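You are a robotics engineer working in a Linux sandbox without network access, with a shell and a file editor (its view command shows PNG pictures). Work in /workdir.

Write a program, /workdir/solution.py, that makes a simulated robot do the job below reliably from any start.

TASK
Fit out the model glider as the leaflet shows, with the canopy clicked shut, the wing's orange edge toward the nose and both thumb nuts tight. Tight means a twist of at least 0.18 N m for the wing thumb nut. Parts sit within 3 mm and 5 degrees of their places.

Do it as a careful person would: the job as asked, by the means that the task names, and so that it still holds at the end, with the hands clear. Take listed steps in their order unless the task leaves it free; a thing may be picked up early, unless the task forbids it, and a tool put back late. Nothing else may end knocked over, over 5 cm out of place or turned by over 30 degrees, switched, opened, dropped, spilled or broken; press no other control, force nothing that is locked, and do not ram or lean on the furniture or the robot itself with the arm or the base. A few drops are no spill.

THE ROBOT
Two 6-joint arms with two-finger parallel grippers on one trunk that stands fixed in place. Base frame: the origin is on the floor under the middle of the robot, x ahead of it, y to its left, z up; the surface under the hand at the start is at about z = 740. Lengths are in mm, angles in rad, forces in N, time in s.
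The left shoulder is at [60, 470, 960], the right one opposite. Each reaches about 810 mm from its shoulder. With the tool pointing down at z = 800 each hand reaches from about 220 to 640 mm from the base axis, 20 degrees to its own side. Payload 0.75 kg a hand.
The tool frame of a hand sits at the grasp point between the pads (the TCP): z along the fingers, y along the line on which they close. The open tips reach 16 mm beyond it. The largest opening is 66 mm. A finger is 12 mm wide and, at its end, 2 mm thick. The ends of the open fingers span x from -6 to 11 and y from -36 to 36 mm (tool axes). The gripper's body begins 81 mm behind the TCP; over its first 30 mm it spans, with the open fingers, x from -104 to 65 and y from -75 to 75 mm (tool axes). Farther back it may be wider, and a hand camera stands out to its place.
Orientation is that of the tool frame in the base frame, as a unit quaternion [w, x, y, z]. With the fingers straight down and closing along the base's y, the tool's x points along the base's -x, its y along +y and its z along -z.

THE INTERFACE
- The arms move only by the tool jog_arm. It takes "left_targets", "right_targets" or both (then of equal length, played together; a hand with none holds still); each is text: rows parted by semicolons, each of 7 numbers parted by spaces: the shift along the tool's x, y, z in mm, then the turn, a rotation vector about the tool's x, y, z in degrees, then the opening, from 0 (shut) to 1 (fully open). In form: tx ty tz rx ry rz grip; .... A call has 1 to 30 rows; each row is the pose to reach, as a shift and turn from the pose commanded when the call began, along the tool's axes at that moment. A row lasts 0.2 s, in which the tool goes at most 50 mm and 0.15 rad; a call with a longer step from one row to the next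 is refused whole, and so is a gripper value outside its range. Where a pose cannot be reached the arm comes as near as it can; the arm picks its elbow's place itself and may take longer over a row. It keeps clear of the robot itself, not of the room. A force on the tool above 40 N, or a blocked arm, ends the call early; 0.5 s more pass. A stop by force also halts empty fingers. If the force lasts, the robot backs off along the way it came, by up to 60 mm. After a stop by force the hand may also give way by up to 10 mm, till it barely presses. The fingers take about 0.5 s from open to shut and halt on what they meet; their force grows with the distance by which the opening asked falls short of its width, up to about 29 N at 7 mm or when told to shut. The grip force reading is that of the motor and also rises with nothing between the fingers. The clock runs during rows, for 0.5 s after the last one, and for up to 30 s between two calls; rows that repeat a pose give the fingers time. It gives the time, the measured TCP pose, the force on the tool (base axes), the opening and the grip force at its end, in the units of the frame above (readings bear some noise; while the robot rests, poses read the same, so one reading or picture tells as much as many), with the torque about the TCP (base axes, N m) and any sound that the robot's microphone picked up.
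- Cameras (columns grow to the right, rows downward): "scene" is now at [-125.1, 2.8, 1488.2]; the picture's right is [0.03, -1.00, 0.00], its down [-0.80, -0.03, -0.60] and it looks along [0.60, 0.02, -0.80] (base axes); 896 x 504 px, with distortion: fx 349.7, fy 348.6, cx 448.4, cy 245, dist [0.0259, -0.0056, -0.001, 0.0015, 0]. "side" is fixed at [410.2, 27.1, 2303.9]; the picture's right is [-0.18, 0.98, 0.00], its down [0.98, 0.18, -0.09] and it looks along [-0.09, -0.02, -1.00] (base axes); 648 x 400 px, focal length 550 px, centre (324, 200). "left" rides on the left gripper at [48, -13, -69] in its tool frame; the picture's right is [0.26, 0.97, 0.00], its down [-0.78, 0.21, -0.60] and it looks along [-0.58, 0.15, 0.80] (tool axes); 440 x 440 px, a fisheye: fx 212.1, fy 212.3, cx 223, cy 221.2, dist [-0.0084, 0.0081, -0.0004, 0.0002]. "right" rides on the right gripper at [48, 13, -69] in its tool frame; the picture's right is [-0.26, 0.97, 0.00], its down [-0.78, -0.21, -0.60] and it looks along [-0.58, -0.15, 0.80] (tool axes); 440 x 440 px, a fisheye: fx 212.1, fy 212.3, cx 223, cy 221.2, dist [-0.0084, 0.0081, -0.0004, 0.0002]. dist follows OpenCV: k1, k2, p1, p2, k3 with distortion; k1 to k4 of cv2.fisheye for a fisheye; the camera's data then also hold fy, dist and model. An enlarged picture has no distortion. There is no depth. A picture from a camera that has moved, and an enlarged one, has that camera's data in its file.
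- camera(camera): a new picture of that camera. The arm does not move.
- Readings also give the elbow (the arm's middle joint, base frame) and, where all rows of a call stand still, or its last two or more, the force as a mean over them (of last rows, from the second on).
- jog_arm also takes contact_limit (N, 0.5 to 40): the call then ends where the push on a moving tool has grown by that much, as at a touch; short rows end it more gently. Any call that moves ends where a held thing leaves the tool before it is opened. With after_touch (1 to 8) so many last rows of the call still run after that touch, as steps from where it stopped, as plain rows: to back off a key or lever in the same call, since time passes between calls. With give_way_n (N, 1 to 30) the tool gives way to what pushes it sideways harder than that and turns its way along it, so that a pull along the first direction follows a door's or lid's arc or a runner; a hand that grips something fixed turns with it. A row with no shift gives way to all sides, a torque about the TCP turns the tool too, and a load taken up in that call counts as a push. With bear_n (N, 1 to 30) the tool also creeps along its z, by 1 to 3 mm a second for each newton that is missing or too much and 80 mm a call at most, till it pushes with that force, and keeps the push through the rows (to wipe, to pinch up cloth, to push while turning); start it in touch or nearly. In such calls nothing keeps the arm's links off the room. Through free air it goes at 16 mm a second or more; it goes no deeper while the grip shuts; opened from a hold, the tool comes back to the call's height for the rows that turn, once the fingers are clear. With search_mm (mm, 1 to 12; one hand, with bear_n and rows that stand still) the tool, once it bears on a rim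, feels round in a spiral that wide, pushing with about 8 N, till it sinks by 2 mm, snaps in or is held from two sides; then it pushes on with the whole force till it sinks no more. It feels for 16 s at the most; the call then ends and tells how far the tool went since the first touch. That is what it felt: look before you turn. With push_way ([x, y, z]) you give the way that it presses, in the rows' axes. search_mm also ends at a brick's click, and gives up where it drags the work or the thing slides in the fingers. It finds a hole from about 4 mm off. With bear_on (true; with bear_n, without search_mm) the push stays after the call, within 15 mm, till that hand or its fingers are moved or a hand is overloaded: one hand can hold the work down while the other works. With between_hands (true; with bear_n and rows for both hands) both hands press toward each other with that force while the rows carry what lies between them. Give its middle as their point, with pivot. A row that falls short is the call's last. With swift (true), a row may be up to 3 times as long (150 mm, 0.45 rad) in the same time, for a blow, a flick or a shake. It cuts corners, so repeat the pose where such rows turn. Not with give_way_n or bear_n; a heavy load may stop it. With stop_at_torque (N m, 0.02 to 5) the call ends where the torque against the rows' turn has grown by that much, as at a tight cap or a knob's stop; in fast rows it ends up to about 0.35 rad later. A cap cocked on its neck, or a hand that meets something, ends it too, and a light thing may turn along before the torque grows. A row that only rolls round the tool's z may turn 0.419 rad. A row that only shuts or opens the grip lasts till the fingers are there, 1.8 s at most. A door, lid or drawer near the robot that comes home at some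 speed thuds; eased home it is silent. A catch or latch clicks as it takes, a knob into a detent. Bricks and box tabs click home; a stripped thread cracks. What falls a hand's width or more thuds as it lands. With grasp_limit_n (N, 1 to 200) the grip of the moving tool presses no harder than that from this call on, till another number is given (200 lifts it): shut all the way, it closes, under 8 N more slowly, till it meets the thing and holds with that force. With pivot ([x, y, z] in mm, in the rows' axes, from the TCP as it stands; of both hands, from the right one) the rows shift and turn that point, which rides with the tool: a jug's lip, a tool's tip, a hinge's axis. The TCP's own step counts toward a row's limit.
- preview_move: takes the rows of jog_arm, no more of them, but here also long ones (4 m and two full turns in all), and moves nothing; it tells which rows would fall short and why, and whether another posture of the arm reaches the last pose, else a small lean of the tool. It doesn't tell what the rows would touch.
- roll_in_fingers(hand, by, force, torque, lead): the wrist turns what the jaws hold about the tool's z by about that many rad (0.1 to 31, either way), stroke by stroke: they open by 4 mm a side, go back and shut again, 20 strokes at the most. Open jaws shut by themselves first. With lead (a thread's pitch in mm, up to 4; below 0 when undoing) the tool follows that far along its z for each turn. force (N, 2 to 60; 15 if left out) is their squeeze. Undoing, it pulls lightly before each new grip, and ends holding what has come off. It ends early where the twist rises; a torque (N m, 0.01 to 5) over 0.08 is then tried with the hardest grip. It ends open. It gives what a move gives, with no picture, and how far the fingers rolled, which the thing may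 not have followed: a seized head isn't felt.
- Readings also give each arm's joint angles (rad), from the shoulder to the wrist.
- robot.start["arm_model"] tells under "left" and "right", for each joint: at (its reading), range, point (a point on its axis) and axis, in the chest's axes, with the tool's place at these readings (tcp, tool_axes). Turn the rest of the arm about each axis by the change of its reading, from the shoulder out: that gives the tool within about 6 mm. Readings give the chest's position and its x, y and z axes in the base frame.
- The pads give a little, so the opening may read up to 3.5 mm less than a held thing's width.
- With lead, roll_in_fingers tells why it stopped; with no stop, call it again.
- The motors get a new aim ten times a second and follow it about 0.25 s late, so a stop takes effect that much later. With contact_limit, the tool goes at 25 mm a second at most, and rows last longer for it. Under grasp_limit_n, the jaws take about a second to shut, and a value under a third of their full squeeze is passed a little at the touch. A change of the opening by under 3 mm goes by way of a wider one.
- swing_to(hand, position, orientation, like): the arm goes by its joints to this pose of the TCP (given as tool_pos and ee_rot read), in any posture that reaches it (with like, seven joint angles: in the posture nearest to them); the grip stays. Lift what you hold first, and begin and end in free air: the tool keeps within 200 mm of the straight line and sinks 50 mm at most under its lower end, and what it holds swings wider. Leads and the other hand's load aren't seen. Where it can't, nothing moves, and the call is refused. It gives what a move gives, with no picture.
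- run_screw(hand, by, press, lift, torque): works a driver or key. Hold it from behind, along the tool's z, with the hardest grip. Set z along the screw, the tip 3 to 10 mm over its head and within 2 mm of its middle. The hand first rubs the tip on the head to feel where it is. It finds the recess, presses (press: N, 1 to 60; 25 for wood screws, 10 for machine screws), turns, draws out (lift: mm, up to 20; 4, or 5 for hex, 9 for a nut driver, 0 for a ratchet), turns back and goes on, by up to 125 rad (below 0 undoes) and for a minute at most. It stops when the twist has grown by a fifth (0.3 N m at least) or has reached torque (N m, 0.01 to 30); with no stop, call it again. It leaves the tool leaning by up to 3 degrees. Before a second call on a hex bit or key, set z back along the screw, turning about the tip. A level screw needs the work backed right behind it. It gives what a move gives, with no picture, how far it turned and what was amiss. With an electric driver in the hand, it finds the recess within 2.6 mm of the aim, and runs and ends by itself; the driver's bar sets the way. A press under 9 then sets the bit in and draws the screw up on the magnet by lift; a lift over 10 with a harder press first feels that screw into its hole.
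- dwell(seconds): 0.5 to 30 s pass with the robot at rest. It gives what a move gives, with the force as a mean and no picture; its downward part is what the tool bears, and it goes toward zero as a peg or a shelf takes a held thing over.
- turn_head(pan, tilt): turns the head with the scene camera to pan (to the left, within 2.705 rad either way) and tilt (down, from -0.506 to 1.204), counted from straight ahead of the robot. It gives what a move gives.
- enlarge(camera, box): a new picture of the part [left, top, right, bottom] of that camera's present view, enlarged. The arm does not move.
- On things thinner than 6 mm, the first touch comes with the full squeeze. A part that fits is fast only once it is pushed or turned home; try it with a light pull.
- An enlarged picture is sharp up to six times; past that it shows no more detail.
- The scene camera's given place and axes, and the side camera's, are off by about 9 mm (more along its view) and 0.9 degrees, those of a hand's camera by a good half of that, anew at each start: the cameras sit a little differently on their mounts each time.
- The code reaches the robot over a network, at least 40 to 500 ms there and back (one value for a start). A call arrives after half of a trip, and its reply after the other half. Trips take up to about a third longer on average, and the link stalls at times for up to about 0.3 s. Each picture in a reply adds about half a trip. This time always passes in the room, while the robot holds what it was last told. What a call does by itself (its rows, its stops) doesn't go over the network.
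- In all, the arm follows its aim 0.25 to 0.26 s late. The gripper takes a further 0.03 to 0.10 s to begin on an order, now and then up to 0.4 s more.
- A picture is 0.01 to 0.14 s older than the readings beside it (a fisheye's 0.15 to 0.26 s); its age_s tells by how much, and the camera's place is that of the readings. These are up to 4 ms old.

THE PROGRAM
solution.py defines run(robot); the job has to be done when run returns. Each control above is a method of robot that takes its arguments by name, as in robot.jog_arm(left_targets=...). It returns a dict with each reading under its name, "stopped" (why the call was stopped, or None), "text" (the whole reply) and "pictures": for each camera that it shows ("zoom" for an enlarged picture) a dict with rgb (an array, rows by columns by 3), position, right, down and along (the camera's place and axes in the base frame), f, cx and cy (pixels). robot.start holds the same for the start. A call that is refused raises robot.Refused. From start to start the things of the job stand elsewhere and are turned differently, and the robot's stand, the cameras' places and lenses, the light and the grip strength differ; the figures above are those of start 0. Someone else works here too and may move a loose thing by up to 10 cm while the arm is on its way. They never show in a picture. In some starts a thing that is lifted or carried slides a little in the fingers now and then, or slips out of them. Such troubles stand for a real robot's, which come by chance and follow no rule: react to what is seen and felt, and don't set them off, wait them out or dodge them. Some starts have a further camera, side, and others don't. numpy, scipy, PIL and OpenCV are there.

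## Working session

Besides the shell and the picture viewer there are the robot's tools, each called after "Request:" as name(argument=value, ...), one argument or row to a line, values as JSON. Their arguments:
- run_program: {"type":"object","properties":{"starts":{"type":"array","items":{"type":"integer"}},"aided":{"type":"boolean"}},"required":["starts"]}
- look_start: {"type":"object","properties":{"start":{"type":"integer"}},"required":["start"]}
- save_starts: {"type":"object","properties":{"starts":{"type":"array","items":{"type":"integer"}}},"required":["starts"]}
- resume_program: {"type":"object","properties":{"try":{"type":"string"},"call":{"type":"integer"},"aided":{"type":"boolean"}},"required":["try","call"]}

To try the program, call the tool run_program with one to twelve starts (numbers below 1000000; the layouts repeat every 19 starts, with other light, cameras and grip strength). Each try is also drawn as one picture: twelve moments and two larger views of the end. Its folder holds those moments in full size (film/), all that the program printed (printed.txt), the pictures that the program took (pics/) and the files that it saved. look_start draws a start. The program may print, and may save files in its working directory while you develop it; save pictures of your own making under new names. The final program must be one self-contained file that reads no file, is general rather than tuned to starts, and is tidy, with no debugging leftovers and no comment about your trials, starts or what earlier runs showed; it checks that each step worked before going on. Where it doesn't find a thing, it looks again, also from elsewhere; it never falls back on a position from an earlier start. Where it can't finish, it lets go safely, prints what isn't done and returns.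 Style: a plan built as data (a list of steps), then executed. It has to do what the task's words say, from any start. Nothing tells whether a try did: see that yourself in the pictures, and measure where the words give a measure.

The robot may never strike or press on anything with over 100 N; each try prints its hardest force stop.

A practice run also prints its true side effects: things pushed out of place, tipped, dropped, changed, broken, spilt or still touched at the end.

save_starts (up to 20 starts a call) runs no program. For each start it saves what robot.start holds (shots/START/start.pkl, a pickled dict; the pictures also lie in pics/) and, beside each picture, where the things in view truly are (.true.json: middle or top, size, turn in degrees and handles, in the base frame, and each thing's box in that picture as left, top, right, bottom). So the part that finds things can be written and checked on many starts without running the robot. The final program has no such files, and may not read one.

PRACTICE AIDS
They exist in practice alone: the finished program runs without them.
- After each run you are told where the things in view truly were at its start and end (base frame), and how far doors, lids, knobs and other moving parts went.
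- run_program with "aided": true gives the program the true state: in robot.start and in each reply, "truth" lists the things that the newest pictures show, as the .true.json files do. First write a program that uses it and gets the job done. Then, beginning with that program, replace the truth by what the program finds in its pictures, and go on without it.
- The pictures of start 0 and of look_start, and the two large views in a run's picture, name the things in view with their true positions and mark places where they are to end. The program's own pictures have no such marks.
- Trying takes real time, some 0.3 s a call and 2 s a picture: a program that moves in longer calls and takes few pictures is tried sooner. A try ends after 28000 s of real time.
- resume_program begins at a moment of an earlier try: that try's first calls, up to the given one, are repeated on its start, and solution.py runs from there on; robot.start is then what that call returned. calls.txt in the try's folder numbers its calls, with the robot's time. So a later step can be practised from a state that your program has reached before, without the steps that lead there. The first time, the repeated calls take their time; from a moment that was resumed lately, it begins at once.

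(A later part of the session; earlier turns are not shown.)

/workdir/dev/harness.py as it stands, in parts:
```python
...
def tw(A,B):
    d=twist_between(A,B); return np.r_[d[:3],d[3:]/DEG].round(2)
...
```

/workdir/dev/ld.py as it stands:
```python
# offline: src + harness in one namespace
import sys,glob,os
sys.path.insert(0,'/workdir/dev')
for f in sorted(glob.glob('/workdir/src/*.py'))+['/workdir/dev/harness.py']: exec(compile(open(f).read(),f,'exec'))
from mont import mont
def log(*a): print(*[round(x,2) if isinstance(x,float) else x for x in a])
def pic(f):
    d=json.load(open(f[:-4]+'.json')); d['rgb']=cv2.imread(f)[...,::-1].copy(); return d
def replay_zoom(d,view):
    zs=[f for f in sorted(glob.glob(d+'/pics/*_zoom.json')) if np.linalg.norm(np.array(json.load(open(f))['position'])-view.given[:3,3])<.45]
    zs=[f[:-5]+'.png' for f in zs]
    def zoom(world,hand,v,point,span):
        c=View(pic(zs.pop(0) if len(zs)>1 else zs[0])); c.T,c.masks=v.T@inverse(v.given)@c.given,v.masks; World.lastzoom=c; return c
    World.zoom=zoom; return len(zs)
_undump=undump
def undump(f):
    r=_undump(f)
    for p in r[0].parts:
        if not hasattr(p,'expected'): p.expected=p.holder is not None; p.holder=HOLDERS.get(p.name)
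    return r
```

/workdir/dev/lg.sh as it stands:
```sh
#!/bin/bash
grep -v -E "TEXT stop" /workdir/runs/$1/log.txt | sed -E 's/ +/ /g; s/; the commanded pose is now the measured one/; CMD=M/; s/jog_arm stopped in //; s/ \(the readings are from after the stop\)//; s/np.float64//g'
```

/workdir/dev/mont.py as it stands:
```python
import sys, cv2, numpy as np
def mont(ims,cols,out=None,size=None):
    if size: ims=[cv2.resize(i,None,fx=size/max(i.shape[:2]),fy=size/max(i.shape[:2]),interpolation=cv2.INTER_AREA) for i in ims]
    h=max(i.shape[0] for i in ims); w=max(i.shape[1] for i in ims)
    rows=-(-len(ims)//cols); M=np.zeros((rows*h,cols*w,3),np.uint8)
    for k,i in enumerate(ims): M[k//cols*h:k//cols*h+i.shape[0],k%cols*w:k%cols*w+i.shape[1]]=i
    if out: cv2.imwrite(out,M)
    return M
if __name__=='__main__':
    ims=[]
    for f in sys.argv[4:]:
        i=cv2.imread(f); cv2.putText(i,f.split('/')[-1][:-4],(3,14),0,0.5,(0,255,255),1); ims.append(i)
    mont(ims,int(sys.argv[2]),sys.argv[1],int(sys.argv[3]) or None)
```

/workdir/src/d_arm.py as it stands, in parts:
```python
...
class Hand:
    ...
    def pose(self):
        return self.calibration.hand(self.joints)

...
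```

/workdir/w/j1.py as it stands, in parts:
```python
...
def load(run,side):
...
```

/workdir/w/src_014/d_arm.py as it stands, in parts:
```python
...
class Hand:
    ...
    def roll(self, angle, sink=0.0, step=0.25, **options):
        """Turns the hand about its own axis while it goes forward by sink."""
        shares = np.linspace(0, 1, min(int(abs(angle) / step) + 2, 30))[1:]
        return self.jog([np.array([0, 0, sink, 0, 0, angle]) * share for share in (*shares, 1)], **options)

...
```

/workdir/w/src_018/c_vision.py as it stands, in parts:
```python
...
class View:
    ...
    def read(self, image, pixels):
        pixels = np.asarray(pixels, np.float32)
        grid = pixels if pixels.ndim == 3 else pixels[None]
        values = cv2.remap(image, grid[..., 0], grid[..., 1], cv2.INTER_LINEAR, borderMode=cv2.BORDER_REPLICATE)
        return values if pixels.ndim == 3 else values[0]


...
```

View /workdir/w/t.png

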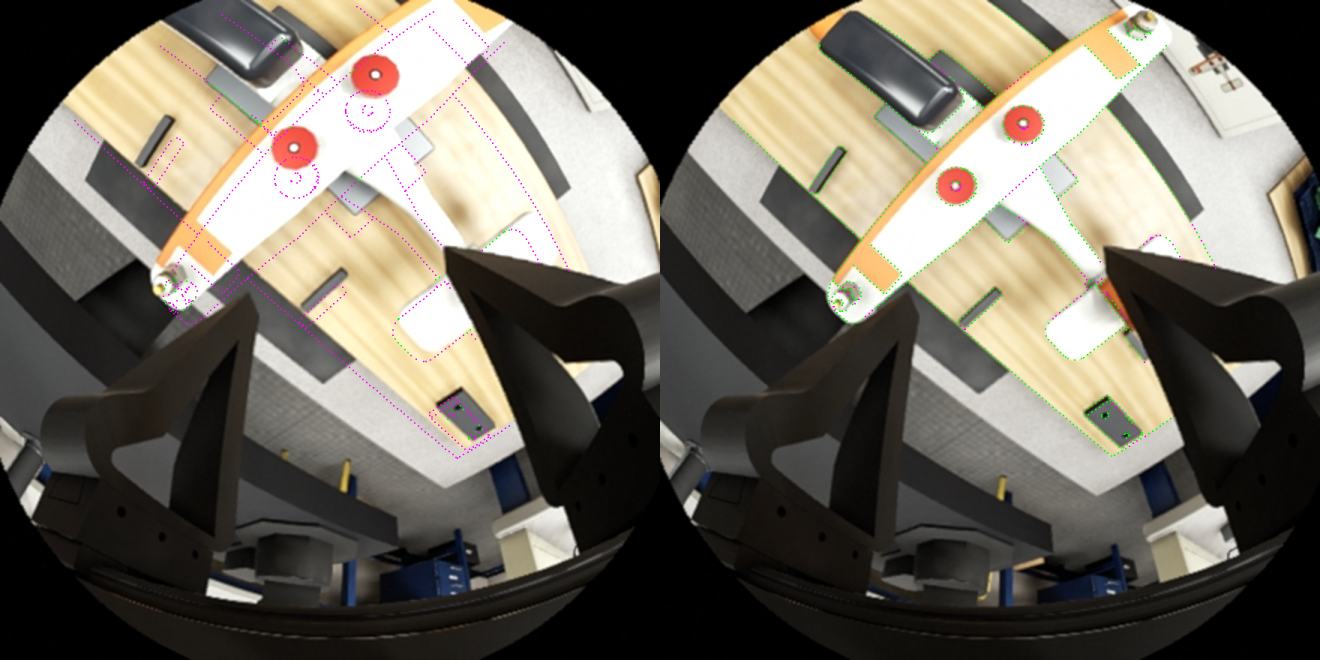

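```bash
cd /workdir; cat > w/x3.py <<'EOF'
exec(open('/workdir/dev/ld.py').read())
D=[]
for d in sorted(glob.glob('runs/021_start*'))[:6]:
    C=pickle.load(open(d+'/calls.pkl','rb'))
    for f in sorted(glob.glob(d+'/ck/look*.pkl')):
        n=int(f[-8:-4])
        if n<12: continue
        w,s,v=undump(f)
        r=next(c[3] for c in C[:n][::-1] if s+'_tool_pos' in c[3])
        T=pose(Rotation.from_quat(np.roll(r[s+'_ee_rot'],-1)).as_matrix(),r[s+'_tool_pos'])
        t=tw(T,w.hands[s].read_pose); D.append((np.linalg.norm(t[:3]),np.linalg.norm(t[3:])))
        if D[-1][0]>1 or D[-1][1]>.5: print(d,n,t)
D=np.array(D); print(len(D),np.percentile(D,[50,90,99,100],axis=0))
EOF
python3 w/x3.py; for r in 021_start166; do dev/lg.sh $r | grep -E "see .* sup 0\.[0-3]"; done; for r in runs/021_start*; do dev/lg.sh ${r#runs/} | grep -E "see .* sup 0\.[0-3]|relocate" | sed "s/^/${r#runs/} /" | cut -c1-150; done
```

```text
runs/021_start153 13 [ 1.62 -0.38  0.27 -0.1  -0.01 -0.06]
runs/021_start153 16 [ 1.09 -0.3   0.1  -0.14  0.12  0.02]
runs/021_start153 29 [ 1.15 -0.21 -0.22 -0.15  0.04 -0.1 ]
runs/021_start153 34 [ 1.16 -0.47 -0.37 -0.03  0.04  0.04]
runs/021_start153 40 [ 0.81 -2.34  0.21 -0.05  0.08 -0.09]
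runs/021_start153 43 [ 0.45 -2.16  0.02 -0.11  0.15  0.  ]
runs/021_start153 51 [ 0.59 -2.2   0.05 -0.12  0.09 -0.04]
runs/021_start153 54 [ 0.7  -2.2   0.44 -0.06  0.15 -0.1 ]
runs/021_start153 58 [ 0.93 -1.88  0.61 -0.1   0.18 -0.1 ]
runs/021_start153 64 [ 0.91 -2.03  0.24 -0.08  0.14 -0.06]
runs/021_start153 71 [-0.11 -1.28  0.5  -0.03  0.03  0.07]
runs/021_start153 75 [ 1.18 -2.23 -0.11 -0.1   0.05  0.12]
runs/021_start153 79 [ 1.08 -2.24 -0.13 -0.15  0.05  0.14]
runs/021_start153 86 [ 1.73 -0.7  -0.26 -0.15  0.05 -0.03]
runs/021_start153 90 [ 1.47 -0.6   0.07 -0.17  0.05  0.02]
runs/021_start153 97 [ 1.61 -0.64  0.07 -0.13  0.05  0.01]
runs/021_start153 100 [ 1.62 -0.74  0.05 -0.11  0.11  0.01]
runs/021_start153 103 [ 1.62 -0.84  0.04 -0.1   0.09  0.01]
runs/021_start153 109 [ 1.51 -0.56 -0.14 -0.16 -0.02  0.05]
runs/021_start153 112 [ 0.94 -0.44  0.32  0.03  0.16 -0.02]
runs/021_start153 118 [ 1.72 -0.58  0.23 -0.15  0.01  0.02]
runs/021_start153 124 [ 1.68 -0.32  0.32 -0.19  0.02  0.04]
runs/021_start153 127 [ 1.81 -1.09  0.18 -0.15  0.05 -0.04]
runs/021_start153 139 [-1.71 -0.05 -0.39 -0.09 -0.02 -0.  ]
runs/021_start153 145 [-1.93 -0.04 -0.28 -0.12  0.06 -0.04]
runs/021_start153 151 [-1.52 -0.09 -0.58 -0.16  0.   -0.01]
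runs/021_start153 155 [-1.37 -0.21 -0.46 -0.05  0.09 -0.05]
runs/021_start153 161 [-1.44 -0.14 -0.31 -0.16 -0.01 -0.04]
runs/021_start153 168 [-1.42 -0.37 -0.39 -0.07  0.04  0.02]
runs/021_start153 174 [-1.21 -0.23 -0.3  -0.07 -0.02 -0.07]
runs/021_start153 178 [ 1.32 -1.28  0.42 -0.12  0.02 -0.  ]
runs/021_start153 181 [ 1.24 -1.27  0.34 -0.08  0.04  0.1 ]
runs/021_start153 188 [-0.14 -1.43  0.03 -0.03  0.08 -0.03]
runs/021_start153 191 [-0.44 -1.35  0.21  0.    0.02 -0.06]
runs/021_start153 194 [-0.36 -1.02  0.26 -0.09  0.05  0.04]
runs/021_start153 199 [-0.55 -1.61  0.21 -0.06  0.07 -0.11]
runs/021_start153 205 [-0.11 -1.32  0.53 -0.06  0.02 -0.06]
runs/021_start153 208 [-0.17 -1.44  0.16 -0.    0.15 -0.  ]
runs/021_start153 213 [-0.54 -1.6   0.51 -0.08  0.05 -0.01]
runs/021_start153 220 [-0.28 -1.25 -0.17  0.02  0.07 -0.07]
runs/021_start153 223 [0.4  1.22 0.51 0.07 0.04 0.  ]
runs/021_start153 232 [-0.2  -1.31  0.29 -0.04  0.13 -0.  ]
runs/021_start153 240 [-0.35 -1.55  0.08  0.07  0.08  0.02]
runs/021_start153 243 [-0.4  -1.62  0.26 -0.    0.08  0.  ]
runs/021_start153 246 [-0.49 -1.53  0.14 -0.1   0.09  0.07]
runs/021_start153 253 [-0.34 -1.41  0.15  0.1   0.04  0.09]
runs/021_start153 262 [-0.46 -1.26  0.2  -0.04  0.1  -0.01]
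runs/021_start153 298 [ 0.12 -2.41  0.76 -0.11  0.05  0.15]
runs/021_start153 334 [-0.95  1.26 -0.32  0.01  0.11  0.04]
runs/021_start153 338 [-0.94  1.24  0.14 -0.04  0.21 -0.03]
runs/021_start153 345 [-0.83  1.23 -0.07 -0.01  0.11 -0.04]
runs/021_start153 348 [ 0.2  -2.05 -0.2   0.02  0.07  0.06]
runs/021_start153 358 [-0.87  1.1  -0.27  0.01  0.06  0.04]
runs/021_start153 366 [-1.    1.31  0.11  0.05  0.15  0.07]
runs/021_start153 370 [-0.55  1.24  0.1  -0.08  0.11  0.01]
runs/021_start153 373 [-0.52  1.22 -0.04 -0.02  0.09 -0.01]
runs/021_start153 382 [-0.51  1.11  0.06  0.    0.11  0.08]
runs/021_start153 386 [-1.33 -0.47 -0.32 -0.1   0.03 -0.01]
runs/021_start153 389 [-1.7  -0.44 -0.08  0.   -0.02  0.07]
runs/021_start153 395 [-1.95  0.39 -0.14 -0.08  0.09  0.11]
runs/021_start153 398 [-2.3  -0.2  -1.41 -0.38  0.29 -0.15]
runs/021_start153 405 [-2.04  0.56 -0.33 -0.15  0.16 -0.07]
runs/021_start153 409 [-1.96  0.7  -0.46 -0.12  0.07  0.02]
runs/021_start153 415 [-1.75  0.3  -0.15 -0.19  0.14 -0.12]
runs/021_start153 418 [-0.84  1.47  0.36  0.    0.08  0.03]
runs/021_start153 422 [-0.51  1.25  0.55 -0.08  0.1   0.  ]
runs/021_start153 427 [-0.21  1.11  0.27 -0.09  0.1   0.12]
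runs/021_start153 429 [-2.13  0.59 -0.28 -0.09  0.08  0.06]
runs/021_start153 434 [-1.88  0.93 -0.19 -0.22  0.05  0.07]
runs/021_start153 441 [-1.87  0.62  0.15  0.03  0.04  0.06]
runs/021_start153 445 [-1.85  0.6  -0.24 -0.1   0.15 -0.06]
runs/021_start153 451 [-1.94  0.72  0.07 -0.13  0.16 -0.01]
runs/021_start153 456 [-1.81  0.48 -0.34 -0.1   0.12 -0.  ]
runs/021_start153 462 [-1.97  0.56  0.3  -0.09  0.03  0.08]
runs/021_start153 465 [-2.18  0.52 -0.16 -0.13  0.09  0.01]
runs/021_start153 478 [-1.94  0.5  -0.03 -0.11  0.13  0.  ]
runs/021_start153 488 [-2.1   0.5  -0.06 -0.13  0.05  0.02]
runs/021_start153 500 [-1.88  0.5   0.23 -0.15  0.12  0.02]
runs/021_start153 510 [-1.9   0.75  0.14 -0.15  0.13  0.04]
runs/021_start153 522 [-2.15  0.46  0.17 -0.18  0.13  0.1 ]
runs/021_start153 535 [-2.19  0.83  0.21 -0.08  0.19  0.03]
runs/021_start153 548 [-1.96  0.88 -0.08 -0.09  0.07 -0.08]
runs/021_start153 576 [-1.91  1.16 -0.07 -0.09  0.    0.08]
runs/021_start153 616 [-2.03  0.44 -0.19 -0.08  0.05  0.13]
runs/021_start153 629 [-2.42  0.39 -0.13 -0.17  0.01 -0.04]
runs/021_start153 641 [-2.26  0.35  0.18 -0.16  0.13  0.06]
runs/021_start153 653 [-2.36  0.33 -0.08 -0.04  0.09 -0.04]
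runs/021_start153 663 [-2.18  0.47  0.06 -0.13  0.1   0.06]
runs/021_start153 675 [-2.3   0.75  0.08 -0.11  0.07  0.09]
runs/021_start153 687 [-2.35  0.5   0.04 -0.14  0.12  0.03]
runs/021_start153 700 [-2.44  0.62  0.18 -0.14  0.11  0.03]
runs/021_start153 713 [-2.34  0.53 -0.07 -0.14  0.08 -0.  ]
runs/021_start153 732 [-1.74  0.88  0.04 -0.08 -0.06  0.09]
runs/021_start153 737 [-0.48  1.01  0.13 -0.03  0.1   0.02]
runs/021_start153 741 [-0.31  1.13  0.07 -0.01  0.04 -0.  ]
runs/021_start153 745 [ 0.7   0.66  0.63  0.   -0.03 -0.12]
runs/021_start153 748 [ 0.19 -2.04  0.29  0.    0.07  0.03]
runs/021_start153 788 [-1.36 -0.28 -0.61 -0.09  0.11 -0.14]
runs/021_start153 792 [-1.5  -0.48 -0.55 -0.01 -0.06 -0.02]
runs/021_start153 797 [-1.62 -0.64 -0.34 -0.14  0.01  0.06]
runs/021_start153 800 [-0.26 -1.04  0.62 -0.02  0.11 -0.  ]
runs/021_start153 812 [-1.67 -0.57 -0.17 -0.02 -0.05 -0.07]
runs/021_start153 820 [-1.58 -0.61  0.06 -0.06 -0.07  0.04]
runs/021_start153 823 [-1.46 -0.28 -0.38 -0.07 -0.03 -0.03]
runs/021_start153 826 [-1.44 -0.26 -0.47 -0.09 -0.01 -0.05]
runs/021_start153 835 [-1.36 -0.45 -0.39 -0.02 -0.02 -0.05]
runs/021_start153 839 [ 0.01 -0.97  0.85 -0.08 -0.04  0.11]
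runs/021_start153 842 [-1.91 -0.53  0.01 -0.09  0.07  0.01]
runs/021_start153 846 [-1.7  -0.73  0.   -0.08 -0.01  0.04]
runs/021_start153 848 [-1.58 -0.49 -0.04 -0.14  0.09 -0.08]
runs/021_start153 850 [-1.71 -0.66 -0.21 -0.13 -0.07  0.1 ]
runs/021_start153 855 [-2.2  -0.53 -0.26 -0.13  0.04  0.02]
runs/021_start153 861 [-1.81 -0.28  0.03 -0.04 -0.    0.01]
runs/021_start153 864 [ 1.03 -0.25 -0.19 -0.08  0.03 -0.01]
runs/021_start153 868 [-1.74 -0.61 -0.07 -0.16 -0.01  0.03]
runs/021_start153 871 [-2.28 -0.84  0.44 -0.16 -0.02  0.1 ]
runs/021_start153 874 [-2.36  0.12 -0.47 -0.12  0.06 -0.03]
runs/021_start153 877 [-1.48 -0.93  0.31 -0.1   0.02  0.03]
runs/021_start154 100 [ 1.33 -0.74 -0.65  0.05 -0.1  -0.11]
runs/021_start154 121 [ 1.45  0.3  -0.45  0.2  -0.01 -0.1 ]
runs/021_start154 125 [ 1.24 -0.17 -0.15  0.11 -0.05 -0.13]
runs/021_start154 133 [ 1.39  0.01 -0.06  0.09 -0.17 -0.13]
runs/021_start154 136 [ 1.15  0.33  0.09  0.16 -0.09 -0.06]
runs/021_start154 139 [ 1.16  0.3   0.02  0.13 -0.09 -0.05]
runs/021_start154 145 [ 1.36  0.24  0.01  0.06 -0.21 -0.06]
runs/021_start154 159 [-0.17 -1.45  0.16  0.01 -0.11  0.01]
runs/021_start154 163 [-0.07 -1.63  0.33 -0.07 -0.   -0.1 ]
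runs/021_start154 168 [-0.29 -1.38  0.13 -0.04 -0.02 -0.12]
runs/021_start154 171 [-0.08 -1.46  0.11 -0.03 -0.16 -0.01]
runs/021_start154 174 [-0.1  -1.34  0.1  -0.01 -0.07 -0.02]
runs/021_start154 180 [ 0.02 -1.67  0.36 -0.04 -0.07 -0.15]
runs/021_start154 190 [-0.22 -1.33 -0.59 -0.   -0.02 -0.  ]
runs/021_start154 193 [ 0.11 -1.25  0.27 -0.01 -0.07 -0.14]
runs/021_start154 199 [-0.01 -1.46  0.11  0.02 -0.05 -0.05]
runs/021_start154 202 [-0.29 -1.5   0.31 -0.03 -0.12 -0.04]
runs/021_start154 205 [-0.29 -1.45  0.26 -0.07 -0.03 -0.06]
runs/021_start154 211 [ 0.06 -1.46  0.16  0.02 -0.14 -0.02]
runs/021_start154 214 [ 0.03 -1.66 -0.06 -0.06 -0.17 -0.07]
runs/021_start154 218 [-0.03 -1.58  0.08 -0.02 -0.04 -0.14]
runs/021_start154 226 [-0.17 -1.46  0.08 -0.03 -0.11 -0.11]
runs/021_start154 236 [ 0.18 -1.69 -0.03 -0.09 -0.1  -0.02]
runs/021_start154 244 [-0.48 -1.79 -0.03  0.02 -0.1  -0.07]
runs/021_start154 247 [-0.09 -1.59  0.05 -0.18 -0.1  -0.07]
runs/021_start154 250 [-0.43 -1.78 -0.59 -0.01 -0.06 -0.06]
runs/021_start154 257 [-0.16 -1.61 -0.2   0.03 -0.11 -0.07]
runs/021_start154 266 [ 0.09 -1.39  0.12 -0.08 -0.08 -0.16]
runs/021_start154 310 [-1.35 -0.47  0.04  0.12 -0.06  0.01]
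runs/021_start154 313 [-1.09 -0.21 -0.09  0.05 -0.01  0.08]
runs/021_start154 320 [-1.06 -0.53  0.29  0.07 -0.01 -0.04]
runs/021_start154 333 [-1.06 -0.44  0.04  0.09 -0.07 -0.04]
runs/021_start154 337 [-0.85 -0.71 -0.02  0.17 -0.02 -0.  ]
runs/021_start154 341 [-0.98 -0.78  0.17  0.18 -0.03 -0.05]
runs/021_start154 350 [-0.76 -0.66  0.22  0.13  0.01 -0.01]
runs/021_start154 412 [-1.5   0.58 -0.18  0.04 -0.2   0.01]
runs/021_start154 424 [-1.6   0.65  0.08  0.11 -0.21  0.03]
runs/021_start154 435 [-1.29  0.75  0.04  0.04 -0.21 -0.09]
runs/021_start154 447 [-1.53  0.46 -0.06  0.   -0.15 -0.06]
runs/021_start154 457 [-1.42  0.37 -0.38  0.1  -0.19 -0.02]
runs/021_start154 468 [-1.36  0.55 -0.07  0.   -0.2   0.01]
runs/021_start154 479 [-1.14  0.46  0.2   0.08 -0.26  0.  ]
runs/021_start154 490 [-1.22  0.46  0.19 -0.05 -0.15 -0.05]
runs/021_start154 525 [-1.17  0.51  0.02  0.05 -0.12 -0.08]
runs/021_start154 530 [-0.54  1.07  0.09 -0.04 -0.14  0.03]
runs/021_start154 534 [-0.55  1.14  0.4  -0.17 -0.08 -0.02]
runs/021_start154 555 [-0.78  0.59 -0.25 -0.02 -0.15  0.09]
runs/021_start154 558 [-0.79  0.57 -0.26 -0.03 -0.14  0.08]
runs/021_start154 567 [-1.19  0.04  0.09  0.02 -0.2  -0.07]
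runs/021_start154 578 [-1.36  0.35 -0.2   0.11 -0.2  -0.04]
runs/021_start154 587 [-1.54  0.27  0.27  0.16 -0.22  0.03]
runs/021_start154 599 [-1.97  0.1   0.29  0.04 -0.12  0.07]
runs/021_start154 610 [-1.43  0.31  0.02  0.08 -0.1  -0.01]
runs/021_start154 620 [-1.6   0.28 -0.18  0.1  -0.21  0.02]
runs/021_start154 630 [-1.56  0.54 -0.04  0.06 -0.15 -0.01]
runs/021_start154 642 [-1.21  0.35 -0.28  0.07 -0.18 -0.04]
runs/021_start154 654 [-1.41  0.04 -0.15  0.12 -0.18  0.02]
runs/021_start154 667 [-1.45  0.23  0.03  0.1  -0.24  0.02]
runs/021_start154 701 [-1.75  0.15  0.11  0.03 -0.16  0.03]
runs/021_start154 717 [-0.65  1.11  0.31 -0.04 -0.17 -0.03]
runs/021_start154 720 [ 0.92 -1.13  0.38  0.03 -0.16 -0.06]
runs/021_start154 732 [-0.73  1.37  0.12 -0.18 -0.12 -0.11]
runs/021_start154 740 [-0.51  0.93  0.18 -0.07 -0.08 -0.07]
runs/021_start154 743 [-0.69  0.84  0.16 -0.09 -0.18  0.03]
runs/021_start154 746 [-0.64  0.81  0.14 -0.12 -0.14  0.03]
runs/021_start154 755 [-0.81  0.97  0.27 -0.12 -0.14  0.07]
runs/021_start154 771 [-0.02 -0.95  0.49 -0.24 -0.1   0.03]
runs/021_start154 814 [-0.51  0.97 -0.07 -0.03 -0.12 -0.1 ]
runs/021_start154 816 [-0.46  1.09 -0.02 -0.03 -0.1   0.05]
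runs/021_start154 821 [-0.56  0.83  0.08 -0.14 -0.05 -0.02]
runs/021_start155 26 [ 1.2   0.12  0.05  0.17  0.13 -0.12]
runs/021_start155 37 [ 1.21  0.68  0.14  0.03  0.2  -0.09]
runs/021_start155 41 [ 1.19  0.78  0.34  0.07  0.1  -0.08]
runs/021_start155 49 [ 1.19  1.01  0.2   0.03  0.1  -0.08]
runs/021_start155 52 [ 1.43  1.01  0.22  0.04  0.19 -0.08]
runs/021_start155 55 [ 1.26  0.83  0.35 -0.09  0.16 -0.07]
runs/021_start155 61 [ 1.36  0.57  0.25  0.07  0.15 -0.11]
runs/021_start155 74 [ 1.35  0.55 -0.21  0.01  0.17 -0.09]
runs/021_start155 78 [ 1.23  0.48 -0.36  0.05  0.14 -0.15]
runs/021_start155 85 [ 1.3   0.58  0.39 -0.01  0.15 -0.05]
runs/021_start155 88 [ 1.19  0.43  0.35  0.05  0.13 -0.17]
runs/021_start155 91 [ 1.19  0.41  0.34  0.04  0.14 -0.18]
runs/021_start155 97 [ 1.23  0.55  0.38  0.01  0.16 -0.09]
runs/021_start155 100 [ 0.89  0.44  0.19 -0.13  0.09  0.12]
runs/021_start155 109 [ 1.09  1.12  0.25  0.01  0.13 -0.06]
runs/021_start155 112 [-0.78  1.33  0.17 -0.17 -0.07 -0.1 ]
runs/021_start155 116 [-0.48  1.19  0.14 -0.12 -0.05 -0.02]
runs/021_start155 124 [ 1.38  0.7   0.27  0.04  0.03 -0.05]
runs/021_start155 136 [ 1.53  0.69  0.4  -0.01  0.14 -0.09]
runs/021_start155 141 [ 1.51  0.88  0.34  0.01  0.13 -0.14]
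runs/021_start155 147 [ 1.16  0.97  0.18  0.01  0.07 -0.07]
runs/021_start155 175 [ 1.23  0.85  0.04  0.02  0.11 -0.13]
runs/021_start155 178 [ 1.36  0.58  0.2   0.06  0.08 -0.07]
runs/021_start155 186 [ 1.41  0.57 -0.01  0.1   0.15  0.  ]
runs/021_start155 190 [ 1.16  0.74 -0.12  0.03  0.16 -0.18]
runs/021_start155 196 [ 1.35  0.6   0.26  0.05  0.17 -0.09]
runs/021_start155 199 [ 1.4   0.81  0.23 -0.02  0.18 -0.04]
runs/021_start155 204 [ 1.19  0.69  0.2   0.07  0.15 -0.09]
runs/021_start155 212 [ 1.33  1.06 -0.04  0.09  0.16 -0.01]
runs/021_start155 215 [ 1.31  1.21 -0.14 -0.03 -0.    0.06]
runs/021_start155 223 [ 1.55  0.72  0.27  0.04  0.24 -0.09]
runs/021_start155 230 [ 1.29  0.69  0.1  -0.    0.18 -0.05]
runs/021_start155 234 [ 1.1   0.84  0.03 -0.03  0.24 -0.08]
runs/021_start155 239 [ 1.37  0.64  0.16 -0.01  0.16 -0.01]
runs/021_start155 245 [ 1.66  0.28  0.01  0.02  0.16 -0.01]
runs/021_start155 251 [1.48 0.38 0.12 0.01 0.19 0.02]
runs/021_start155 260 [ 1.36  0.39 -0.06  0.07  0.21 -0.01]
runs/021_start155 276 [ 0.96  1.55  0.2  -0.04  0.06 -0.1 ]
runs/021_start155 310 [-0.57 -1.44 -0.15  0.02  0.08  0.04]
runs/021_start155 313 [-0.5  -1.32 -0.3   0.09  0.05  0.04]
runs/021_start155 317 [-0.72 -1.29 -0.09 -0.    0.08  0.05]
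runs/021_start155 320 [ 1.39  0.64  0.43  0.08  0.08 -0.13]
runs/021_start155 330 [-0.58 -1.59 -0.34  0.08  0.06  0.21]
runs/021_start155 335 [-0.62 -1.3  -0.15  0.02  0.05  0.06]
runs/021_start155 338 [-0.97 -1.35 -0.45  0.1   0.12  0.09]
runs/021_start155 341 [-0.98 -1.35 -0.46  0.1   0.13  0.1 ]
runs/021_start155 350 [-0.56 -1.3  -0.07 -0.07  0.01 -0.01]
runs/021_start155 354 [ 1.23 -0.65 -0.11 -0.09  0.04  0.08]
runs/021_start155 359 [ 1.66 -0.68 -0.3  -0.05  0.03  0.11]
runs/021_start155 367 [ 0.84 -2.27 -0.5  -0.1   0.04  0.09]
runs/021_start155 371 [ 0.7  -2.   -0.13 -0.05  0.03 -0.01]
runs/021_start155 377 [ 1.04 -2.22 -0.21 -0.04  0.06  0.04]
runs/021_start155 380 [ 0.7  -2.16 -0.04 -0.08  0.03  0.05]
runs/021_start155 382 [ 0.39 -2.2   0.14 -0.12  0.12  0.04]
runs/021_start155 388 [ 0.71 -1.94 -0.05  0.    0.09  0.06]
runs/021_start155 392 [ 1.36 -0.19 -0.38 -0.04  0.03  0.16]
runs/021_start155 398 [ 1.48 -0.28 -0.12 -0.04  0.01  0.07]
runs/021_start155 403 [ 1.07 -0.01 -0.44  0.    0.04  0.34]
runs/021_start155 438 [ 0.73 -1.92 -0.07 -0.06  0.1   0.03]
runs/021_start155 449 [ 0.48 -2.27 -0.13 -0.02  0.1   0.08]
runs/021_start155 461 [ 0.64 -2.   -0.12 -0.06  0.08  0.12]
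runs/021_start155 473 [ 0.6  -2.   -0.08 -0.    0.03  0.1 ]
runs/021_start155 485 [ 0.79 -1.93 -0.25 -0.01  0.02  0.02]
< truncated lines 252-439 >
...021_start160 143 [ 1.52  1.   -0.12 -0.08 -0.12 -0.16]
runs/021_start160 152 [ 1.46  1.45  0.03 -0.11  0.02 -0.12]
runs/021_start160 165 [-1.29  1.46  0.14  0.05 -0.13 -0.09]
runs/021_start160 169 [-1.59  1.46 -0.21  0.05 -0.22  0.05]
runs/021_start160 177 [-1.35  1.27 -0.19  0.11 -0.18 -0.02]
runs/021_start160 181 [-1.42  1.32 -0.01  0.09 -0.18 -0.01]
runs/021_start160 187 [-1.37  1.91 -0.05  0.12 -0.17 -0.02]
runs/021_start160 190 [ 1.58  1.34 -0.39 -0.14  0.03  0.02]
runs/021_start160 194 [ 1.41  1.55 -0.35 -0.08  0.04  0.02]
runs/021_start160 199 [ 1.47  1.28 -0.39 -0.06  0.05 -0.03]
runs/021_start160 202 [ 1.79  0.62  0.31  0.18 -0.19  0.02]
runs/021_start160 211 [ 1.3   1.38 -0.11 -0.05 -0.02 -0.02]
runs/021_start160 216 [ 1.32  1.23 -0.01 -0.11 -0.1  -0.05]
runs/021_start160 219 [ 1.59  1.55  0.06 -0.12 -0.06  0.  ]
runs/021_start160 224 [ 1.47  0.89  0.01 -0.08 -0.   -0.05]
runs/021_start160 233 [ 1.59  1.11 -0.13 -0.08  0.01 -0.03]
runs/021_start160 282 [ 1.39  0.52  0.43  0.09 -0.07  0.06]
runs/021_start160 286 [ 1.86  0.69 -0.54  0.14 -0.06  0.16]
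runs/021_start160 292 [ 1.66  0.56  0.02  0.19 -0.09  0.01]
runs/021_start160 305 [ 1.66  0.33  0.05  0.1  -0.07  0.07]
runs/021_start160 312 [ 1.84  0.62 -0.04  0.14 -0.16  0.16]
runs/021_start160 316 [ 1.78  0.61 -0.24  0.16 -0.13  0.17]
runs/021_start160 325 [ 1.67  0.13  0.26  0.13 -0.11  0.1 ]
runs/021_start160 329 [ 1.63  0.81  0.48  0.15 -0.15  0.06]
runs/021_start160 334 [ 1.59  0.75  0.7   0.17 -0.13  0.04]
runs/021_start160 339 [ 2.36 -1.6   0.69 -0.05 -0.22  0.04]
runs/021_start160 343 [ 2.14 -1.61  0.57 -0.05 -0.2   0.16]
runs/021_start160 349 [ 2.37 -1.59  0.63 -0.05 -0.23  0.1 ]
runs/021_start160 353 [ 2.59 -1.53  0.79 -0.05 -0.2   0.09]
runs/021_start160 358 [ 2.24 -1.63  0.42 -0.12 -0.21  0.04]
runs/021_start160 361 [ 2.29 -1.58  0.53 -0.04 -0.19  0.06]
runs/021_start160 367 [ 2.35 -1.54  0.74  0.01 -0.29  0.07]
runs/021_start160 371 [ 1.85  1.32 -0.08 -0.05 -0.01 -0.03]
runs/021_start160 376 [ 1.38  1.19 -0.49 -0.    0.02 -0.07]
runs/021_start160 378 [ 1.57  1.43  0.01 -0.07 -0.03 -0.15]
runs/021_start160 380 [ 1.77  1.34  0.08 -0.07 -0.01 -0.1 ]
runs/021_start160 386 [ 0.45 -1.96 -0.6  -0.12 -0.09  0.09]
runs/021_start160 388 [ 1.46 -2.05 -0.13 -0.1  -0.2   0.09]
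runs/021_start160 393 [ 1.47 -2.06 -0.14 -0.01 -0.2   0.07]
runs/021_start160 400 [ 0.63 -2.34 -0.28 -0.13 -0.16  0.05]
runs/021_start160 404 [ 0.67 -2.32  0.28 -0.17 -0.14  0.11]
runs/021_start160 412 [ 0.69 -2.2  -0.36 -0.09 -0.11  0.13]
runs/021_start160 415 [ 0.71 -2.18  0.1  -0.11 -0.1   0.07]
runs/021_start160 418 [ 0.79 -2.22  0.16 -0.15 -0.09  0.08]
runs/021_start160 424 [ 0.64 -2.22  0.22 -0.22 -0.05  0.06]
runs/021_start160 427 [ 2.15 -1.12  0.06  0.05 -0.22  0.07]
runs/021_start160 440 [ 2.29 -1.48 -0.09 -0.03 -0.29  0.07]
runs/021_start160 452 [ 2.22 -1.6   0.19  0.1  -0.19  0.1 ]
runs/021_start160 464 [ 2.5  -1.28  0.05  0.02 -0.15  0.11]
runs/021_start160 473 [ 2.46 -1.35 -0.05  0.05 -0.3   0.03]
runs/021_start160 484 [ 2.3  -1.17 -0.25  0.06 -0.24  0.08]
runs/021_start160 496 [ 2.53 -1.28  0.03  0.02 -0.13  0.13]
runs/021_start160 508 [ 2.36 -1.31 -0.06  0.02 -0.21  0.11]
runs/021_start160 521 [ 2.37 -1.18 -0.09  0.06 -0.19  0.14]
runs/021_start160 557 [ 2.66 -1.48 -0.04 -0.04 -0.2   0.12]
runs/021_start160 563 [ 1.39  0.32 -0.15  0.13  0.04  0.06]
runs/021_start160 567 [ 1.37  0.23 -0.22  0.16 -0.05  0.13]
runs/021_start160 573 [ 1.09  0.1  -0.06  0.06 -0.09  0.12]
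runs/021_start160 580 [ 0.83  0.62 -0.15  0.11 -0.07  0.07]
runs/021_start160 592 [ 0.98  0.41 -0.06  0.17 -0.01  0.08]
runs/021_start160 596 [ 2.47 -1.36  0.22 -0.01 -0.21  0.04]
runs/021_start160 609 [ 2.22 -1.12  0.04 -0.03 -0.31  0.17]
runs/021_start160 619 [ 2.4  -1.4   0.29  0.05 -0.2   0.01]
runs/021_start160 628 [ 2.37 -1.39  0.33 -0.01 -0.25  0.14]
runs/021_start160 638 [ 2.54 -1.35 -0.04 -0.   -0.25  0.07]
runs/021_start160 647 [ 2.48 -1.25  0.16 -0.01 -0.21  0.18]
runs/021_start160 659 [ 2.5  -1.25  0.15  0.01 -0.18  0.05]
runs/021_start160 671 [ 2.23 -1.43 -0.39 -0.08 -0.25  0.11]
runs/021_start160 685 [ 2.65 -1.15  0.14  0.02 -0.23  0.05]
runs/021_start160 702 [ 2.17 -1.44 -0.2  -0.02 -0.3   0.08]
runs/021_start160 707 [ 0.31 -2.23  0.61 -0.22 -0.07  0.11]
runs/021_start160 713 [ 0.64 -2.63  0.52 -0.19 -0.01  0.11]
runs/021_start160 719 [ 2.09  0.54  0.75  0.17 -0.27  0.05]
runs/021_start160 722 [ 0.6   2.9   0.2  -0.05 -0.06 -0.06]
runs/021_start160 731 [ 2.12  0.22  0.5   0.1  -0.2   0.13]
runs/021_start160 738 [ 2.1   0.56  0.39  0.1  -0.22  0.15]
runs/021_start160 743 [ 2.41  0.4   0.63  0.11 -0.26  0.09]
runs/021_start160 750 [ 2.34  0.    0.58  0.1  -0.12  0.06]
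runs/021_start160 754 [ 2.14  0.11  0.59  0.02 -0.19  0.03]
runs/021_start160 757 [ 2.18  0.06  0.59  0.1  -0.18  0.13]
runs/021_start160 766 [ 2.58  0.26  0.67  0.05 -0.28  0.06]
runs/021_start160 782 [ 1.41  0.67  0.21 -0.1  -0.08 -0.08]
runs/021_start160 814 [ 1.26  1.14  0.04 -0.05 -0.05 -0.  ]
runs/021_start160 819 [ 1.47  1.28 -0.1  -0.06 -0.12 -0.03]
runs/021_start160 821 [ 1.7   1.24 -0.08  0.01 -0.06 -0.04]
runs/021_start160 826 [ 1.62  1.42 -0.19 -0.07 -0.04  0.01]
runs/021_start160 828 [ 1.1   0.9  -0.06 -0.06 -0.03 -0.1 ]
runs/021_start160 831 [ 1.54  0.84 -0.24 -0.13 -0.   -0.07]
runs/021_start160 838 [ 1.95  0.16  0.87  0.08 -0.27  0.04]
runs/021_start161 13 [ 1.03 -0.09 -0.05  0.07 -0.01 -0.03]
runs/021_start161 17 [ 1.04 -0.15  0.4  -0.07 -0.04 -0.04]
runs/021_start161 21 [ 0.11  1.76  0.17 -0.06 -0.02 -0.09]
runs/021_start161 30 [-0.93 -1.1  -0.21  0.03  0.09 -0.06]
runs/021_start161 34 [-0.75 -1.1   0.04  0.    0.06  0.04]
runs/021_start161 62 [-0.89 -0.81 -0.26  0.07  0.1  -0.08]
runs/021_start161 67 [-0.71 -1.32 -0.01  0.09  0.01 -0.04]
runs/021_start161 72 [-0.61 -1.9  -0.19 -0.01  0.03  0.02]
runs/021_start161 76 [-0.83 -1.63 -0.5  -0.03  0.07 -0.01]
runs/021_start161 83 [-0.66 -1.61 -0.08  0.06  0.11 -0.05]
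runs/021_start161 90 [-0.89 -1.52  0.1   0.05  0.04 -0.06]
runs/021_start161 96 [-0.71 -1.47  0.01 -0.01  0.01 -0.06]
runs/021_start161 99 [ 1.43 -0.51  0.11  0.05 -0.01 -0.06]
runs/021_start161 103 [ 1.15 -0.29 -0.    0.03 -0.07 -0.07]
runs/021_start161 110 [-1.22 -1.49  0.01  0.02  0.03 -0.11]
runs/021_start161 114 [-0.87 -1.24  0.21  0.03  0.07 -0.04]
runs/021_start161 121 [-0.64 -1.98  0.01 -0.02 -0.03 -0.06]
runs/021_start161 125 [-0.85 -1.43 -0.01  0.03  0.04 -0.01]
runs/021_start161 131 [-1.   -1.69  0.25 -0.01  0.01 -0.07]
runs/021_start161 135 [ 1.58 -2.06 -0.05 -0.02 -0.1  -0.05]
runs/021_start161 138 [ 1.33 -1.99 -0.08  0.08 -0.07 -0.03]
runs/021_start161 143 [-0.63 -1.54  0.02  0.07  0.01 -0.1 ]
runs/021_start161 147 [-0.91 -1.62 -0.11  0.04  0.01 -0.01]
runs/021_start161 152 [-0.52 -1.44 -0.19 -0.03  0.02 -0.07]
runs/021_start161 155 [-1.01 -1.4  -0.04 -0.07 -0.03 -0.09]
runs/021_start161 158 [-0.85 -1.41 -0.26  0.11  0.06 -0.07]
runs/021_start161 164 [-0.89 -1.68  0.21 -0.01  0.08 -0.02]
runs/021_start161 167 [-0.93 -1.8  -0.01 -0.02  0.11 -0.02]
runs/021_start161 173 [-0.79 -1.77  0.   -0.01  0.03 -0.09]
runs/021_start161 181 [-1.16 -1.56 -0.13  0.08  0.01 -0.  ]
runs/021_start161 184 [-2.06  0.83 -1.6   0.16  0.16  0.09]
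runs/021_start161 194 [-0.96 -1.81  0.01  0.04  0.03 -0.05]
runs/021_start161 198 [-1.21 -1.79 -0.08  0.03  0.08 -0.08]
runs/021_start161 203 [-0.77 -1.71 -0.12 -0.01  0.02  0.01]
runs/021_start161 210 [-1.14 -1.8   0.01  0.08  0.09 -0.09]
runs/021_start161 219 [-0.9  -1.75 -0.22  0.06  0.16 -0.06]
runs/021_start161 224 [-2.44  0.67 -0.99  0.02  0.17 -0.08]
runs/021_start161 227 [-1.58  1.46 -0.06  0.22 -0.02 -0.02]
runs/021_start161 234 [-2.01  1.28  0.24  0.14 -0.02 -0.06]
runs/021_start161 237 [ 1.12 -0.47 -0.43  0.1  -0.04 -0.06]
runs/021_start161 246 [-1.88  1.32  0.04  0.23 -0.08 -0.04]
runs/021_start161 251 [-1.58  1.17  0.03  0.05 -0.08 -0.11]
runs/021_start161 254 [-1.59  1.34  0.15  0.1  -0.1  -0.14]
runs/021_start161 256 [-1.69  1.32  0.25  0.09 -0.1  -0.13]
runs/021_start161 265 [-1.75  1.21 -0.14  0.21 -0.06  0.02]
runs/021_start161 270 [-1.59  0.03 -0.1  -0.    0.15 -0.01]
runs/021_start161 273 [-1.46 -0.01 -0.04  0.09  0.25 -0.06]
runs/021_start161 280 [-1.41 -0.06  0.36  0.06  0.1   0.03]
runs/021_start161 283 [ 0.95 -0.4   0.22  0.13 -0.02  0.04]
runs/021_start161 292 [-1.13  0.18  0.36  0.02  0.11  0.04]
runs/021_start161 299 [-1.65  0.07 -0.06  0.09  0.    0.07]
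runs/021_start161 302 [-1.51 -0.03  0.18  0.13  0.06  0.02]
runs/021_start161 305 [-1.63 -0.    0.25  0.14  0.16  0.05]
runs/021_start161 314 [-1.67  0.09  0.31 -0.01  0.13  0.04]
runs/021_start161 318 [ 1.3  -0.69  0.    0.09 -0.03  0.01]
runs/021_start161 321 [ 1.42 -0.91 -0.29 -0.01 -0.02 -0.07]
runs/021_start161 327 [ 0.74 -2.55  0.04  0.08 -0.02  0.01]
runs/021_start161 331 [ 0.37 -2.3  -0.17  0.09 -0.01  0.01]
runs/021_start161 336 [ 0.86 -2.74 -0.14 -0.03  0.01  0.03]
runs/021_start161 341 [ 0.6  -2.32  0.16  0.1   0.03  0.02]
runs/021_start161 347 [ 0.72 -2.37 -0.19 -0.02  0.07 -0.04]
runs/021_start161 351 [-1.93 -0.1   0.22  0.11  0.02 -0.04]
runs/021_start161 357 [-1.64  0.12  0.03  0.1   0.16 -0.09]
runs/021_start161 363 [-1.65 -0.21  0.31  0.09  0.17 -0.06]
runs/021_start161 366 [-1.4  -0.13  0.14  0.09  0.07 -0.04]
runs/021_start161 377 [-0.33  1.42  0.08 -0.07 -0.04 -0.08]
runs/021_start161 381 [-0.45  1.58  0.09  0.04 -0.09 -0.03]
runs/021_start161 387 [-0.46  1.91  0.18 -0.05 -0.19 -0.06]
runs/021_start161 390 [-0.5   1.5   0.19  0.06 -0.04 -0.02]
runs/021_start161 400 [-0.66 -1.61  0.14  0.03 -0.07 -0.04]
runs/021_start161 407 [-0.61 -1.77  0.    0.04 -0.03 -0.03]
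runs/021_start161 409 [-0.99 -1.37  0.34  0.08 -0.02 -0.09]
runs/021_start161 415 [ 0.06  1.08  0.42 -0.05  0.03 -0.02]
runs/021_start161 425 [-1.78  1.3   0.18  0.19 -0.13 -0.06]
runs/021_start161 429 [-1.7   1.62  0.12  0.19 -0.06  0.04]
runs/021_start161 437 [-1.69  1.47  0.28  0.15 -0.   -0.02]
runs/021_start161 440 [-1.98  1.5  -0.19  0.08 -0.1  -0.08]
runs/021_start161 443 [-1.93  1.43 -0.12  0.16 -0.14 -0.04]
runs/021_start161 449 [-1.73  1.34  0.27  0.19 -0.05 -0.09]
runs/021_start161 452 [-0.94  2.13  0.37  0.07 -0.11 -0.05]
runs/021_start161 459 [-0.96  2.07  0.56  0.02 -0.05 -0.01]
runs/021_start161 467 [-0.57  1.78  0.38  0.05 -0.18 -0.05]
runs/021_start161 474 [-1.21  1.95  0.47  0.12 -0.1  -0.1 ]
runs/021_start161 483 [-0.94  1.91  0.2   0.07 -0.1  -0.06]
runs/021_start161 490 [-0.73  2.06  0.42  0.08 -0.15  0.  ]
runs/021_start161 500 [-1.3   2.29  0.16 -0.04  0.04 -0.09]
runs/021_start161 507 [-1.09  1.74  0.42  0.05 -0.09 -0.1 ]
runs/021_start161 516 [-0.78  1.99  0.21  0.02 -0.02 -0.03]
runs/021_start161 523 [-1.05  1.79  0.15  0.08  0.01 -0.04]
runs/021_start161 532 [-0.45  2.43  0.42  0.18 -0.32  0.02]
runs/021_start161 541 [-1.13  1.81  0.34 -0.03 -0.06 -0.07]
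runs/021_start161 550 [-0.98  1.84  0.45 -0.01 -0.04  0.04]
runs/021_start161 561 [-1.11  1.69  0.52  0.   -0.02  0.01]
runs/021_start161 595 [-1.72  1.76 -0.01  0.05 -0.11  0.01]
runs/021_start161 605 [-1.78  1.49  0.41  0.09 -0.09 -0.06]
runs/021_start161 615 [-1.55  1.62  0.32  0.13 -0.04 -0.03]
runs/021_start161 625 [-1.66  1.29  0.18  0.15  0.   -0.05]
runs/021_start161 637 [-1.56  1.48  0.37  0.04 -0.03 -0.12]
runs/021_start161 647 [-1.62  1.71  0.16  0.17 -0.06 -0.13]
runs/021_start161 656 [-1.75  1.27  0.28  0.09 -0.03 -0.09]
runs/021_start161 668 [-1.87  1.46  0.38  0.11  0.02 -0.1 ]
runs/021_start161 679 [-1.63  1.59  0.37  0.05 -0.07  0.01]
runs/021_start161 691 [-1.78  1.32  0.23  0.06 -0.09 -0.08]
runs/021_start161 710 [ 0.26 -2.11 -0.07  0.04 -0.09 -0.03]
runs/021_start161 728 [-0.07  1.07  0.39 -0.07  0.03 -0.07]
runs/021_start161 741 [ 0.18  0.92  0.47 -0.09 -0.06 -0.04]
runs/021_start161 745 [-2.26  0.7  -0.25  0.22  0.19 -0.22]
runs/021_start161 748 [-2.32  0.67  0.12  0.07  0.08 -0.13]
runs/021_start161 752 [-1.8   0.5   0.04  0.06  0.06 -0.06]
runs/021_start161 759 [-1.53 -0.08 -0.23 -0.05  0.06  0.03]
runs/021_start161 762 [-0.7  -1.69  0.33 -0.   -0.06  0.01]
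runs/021_start161 774 [-1.67 -0.08  0.19  0.05  0.07 -0.08]
runs/021_start161 778 [-1.55 -0.29  0.41  0.01  0.16  0.03]
runs/021_start161 782 [-1.64 -0.14 -0.04 -0.02  0.04 -0.01]
runs/021_start161 791 [-1.37 -0.03  0.28  0.03  0.01 -0.02]
runs/021_start161 795 [-1.86  0.65 -0.39  0.17  0.13  0.1 ]
runs/021_start161 800 [-1.63  1.03 -0.19  0.06  0.18  0.05]
runs/021_start161 802 [-1.69  0.78 -0.17  0.1   0.16  0.08]
runs/021_start161 804 [-2.06  0.44 -0.04  0.16  0.2   0.02]
runs/021_start161 809 [-1.8   0.19  0.13  0.07  0.19 -0.  ]
runs/021_start161 812 [-0.8  -1.6   0.36 -0.02 -0.04 -0.09]
runs/021_start161 817 [-0.89 -1.51  0.33  0.03 -0.09  0.06]
runs/021_start161 819 [-0.94 -1.44  0.17  0.03 -0.   -0.11]
runs/021_start161 824 [-0.95 -1.87 -0.06 -0.02 -0.06 -0.14]
runs/021_start161 826 [-1.   -1.36 -0.06  0.11 -0.03  0.01]
runs/021_start161 829 [-0.82 -1.55  0.17 -0.02  0.01  0.02]
runs/021_start161 833 [-0.    1.08  0.48  0.    0.07 -0.14]
runs/021_start161 837 [ 0.38 -2.49  0.08  0.15 -0.06 -0.08]
runs/021_start161 840 [-0.12 -2.48  0.21  0.04 -0.   -0.1 ]
runs/021_start161 843 [ 0.82 -2.28  0.13  0.07 -0.04 -0.02]
850 [[1.7  0.13]
 [2.47 0.22]
 [2.95 0.31]
 [3.19 0.5 ]]
021_start153 [746 1302] relocate True [-47.8 -31 0 0 0 -30.8]
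021_start153 [855 1488] relocate False [5.6 -9.4 0 0 0 -0.3] 5s
021_start153 [855 1488] see r d [0.2 0 0.1 0 0 0] fus [5.6 -9.4 -0.3] sup 0.08
021_start153 [855 1488] relocate False [5.6 -9.4 0 0 0 -0.3] 24s
021_start154 [122 155] relocate True [-0.1 0.1 0 0 0 -0.1]
021_start154 [357 475] relocate False [3.5 -7.8 0 0 0 -1.3]
021_start154 [357 475] see r d [0 0 0 0 0 0] fus [3.5 -7.8 -1.3] sup 0.2
021_start155 [252 404] relocate True [7.3 -4 0 0 0 -1.4]
021_start155 [354 589] relocate False [10.3 -6.9 0 0 0 -1.3]
021_start163 [358 482] relocate False [1.6 -1 0 0 -0.1 -0.3]
021_start163 [361 487] relocate False [1.5 -0.9 0 0 -0.1 -0.4]
021_start163 [361 487] see r d [-0.3 -0.3 0 0 0 0] fus [1.5 -0.9 -0.4] sup 0.35
021_start165 [199 293] relocate True [0.2 -1 0 0 0 -0.7]
021_start165 [199 293] see l d [-0.3 0.2 0 0.1 0.1 0] fus [0.2 -0.2 -0.7] sup 0.39 hold [-0.2 -1.6 0 -0.1 0 -0.1] 0.6
021_start165 [314 481] relocate False [4 -2.3 0 0 0 -0.6]
021_start165 [314 481] see r d [-1.3 0.5 0.7 0.1 0.1 0] fus [4 -2.3 -0.6] sup 0.38
021_start165 [317 487] relocate False [3.8 -2.3 0 0 0 -0.7]
021_start165 [317 487] see r d [-0.4 -0.2 0.5 0 0 0] fus [3.8 -2.3 -0.7] sup 0.33
021_start166 [232 403] relocate True [2.9 -4 0 0 0 0.8]
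021_start167 [380 541] relocate True [-1.1 -0.7 0 0 0 -1.1]
021_start167 [380 541] see r d [0 0.1 0 0 0 0] fus [-0.9 -0.5 -0.9] sup 0.38
021_start169 [214 299] relocate True [0.1 2.9 0 0 0 2.5]
021_start170 [113 153] relocate True [-1.2 0.7 0 0 0 -0.2]
021_start170 [113 153] see l d [1.4 -0.6 0.4 -0.2 -0.3 0.1] fus [0.2 0.2 0] sup 0.37 hold [-0.3 0 0.5 0 0.1 0] 0.59
021_start170 [310 429] relocate False [3.7 -3 0 0 0 -0.5]
021_start170 [310 429] see r d [0.1 0 -0.2 0 0 0] fus [3.7 -3 -0.5] sup 0.22
```

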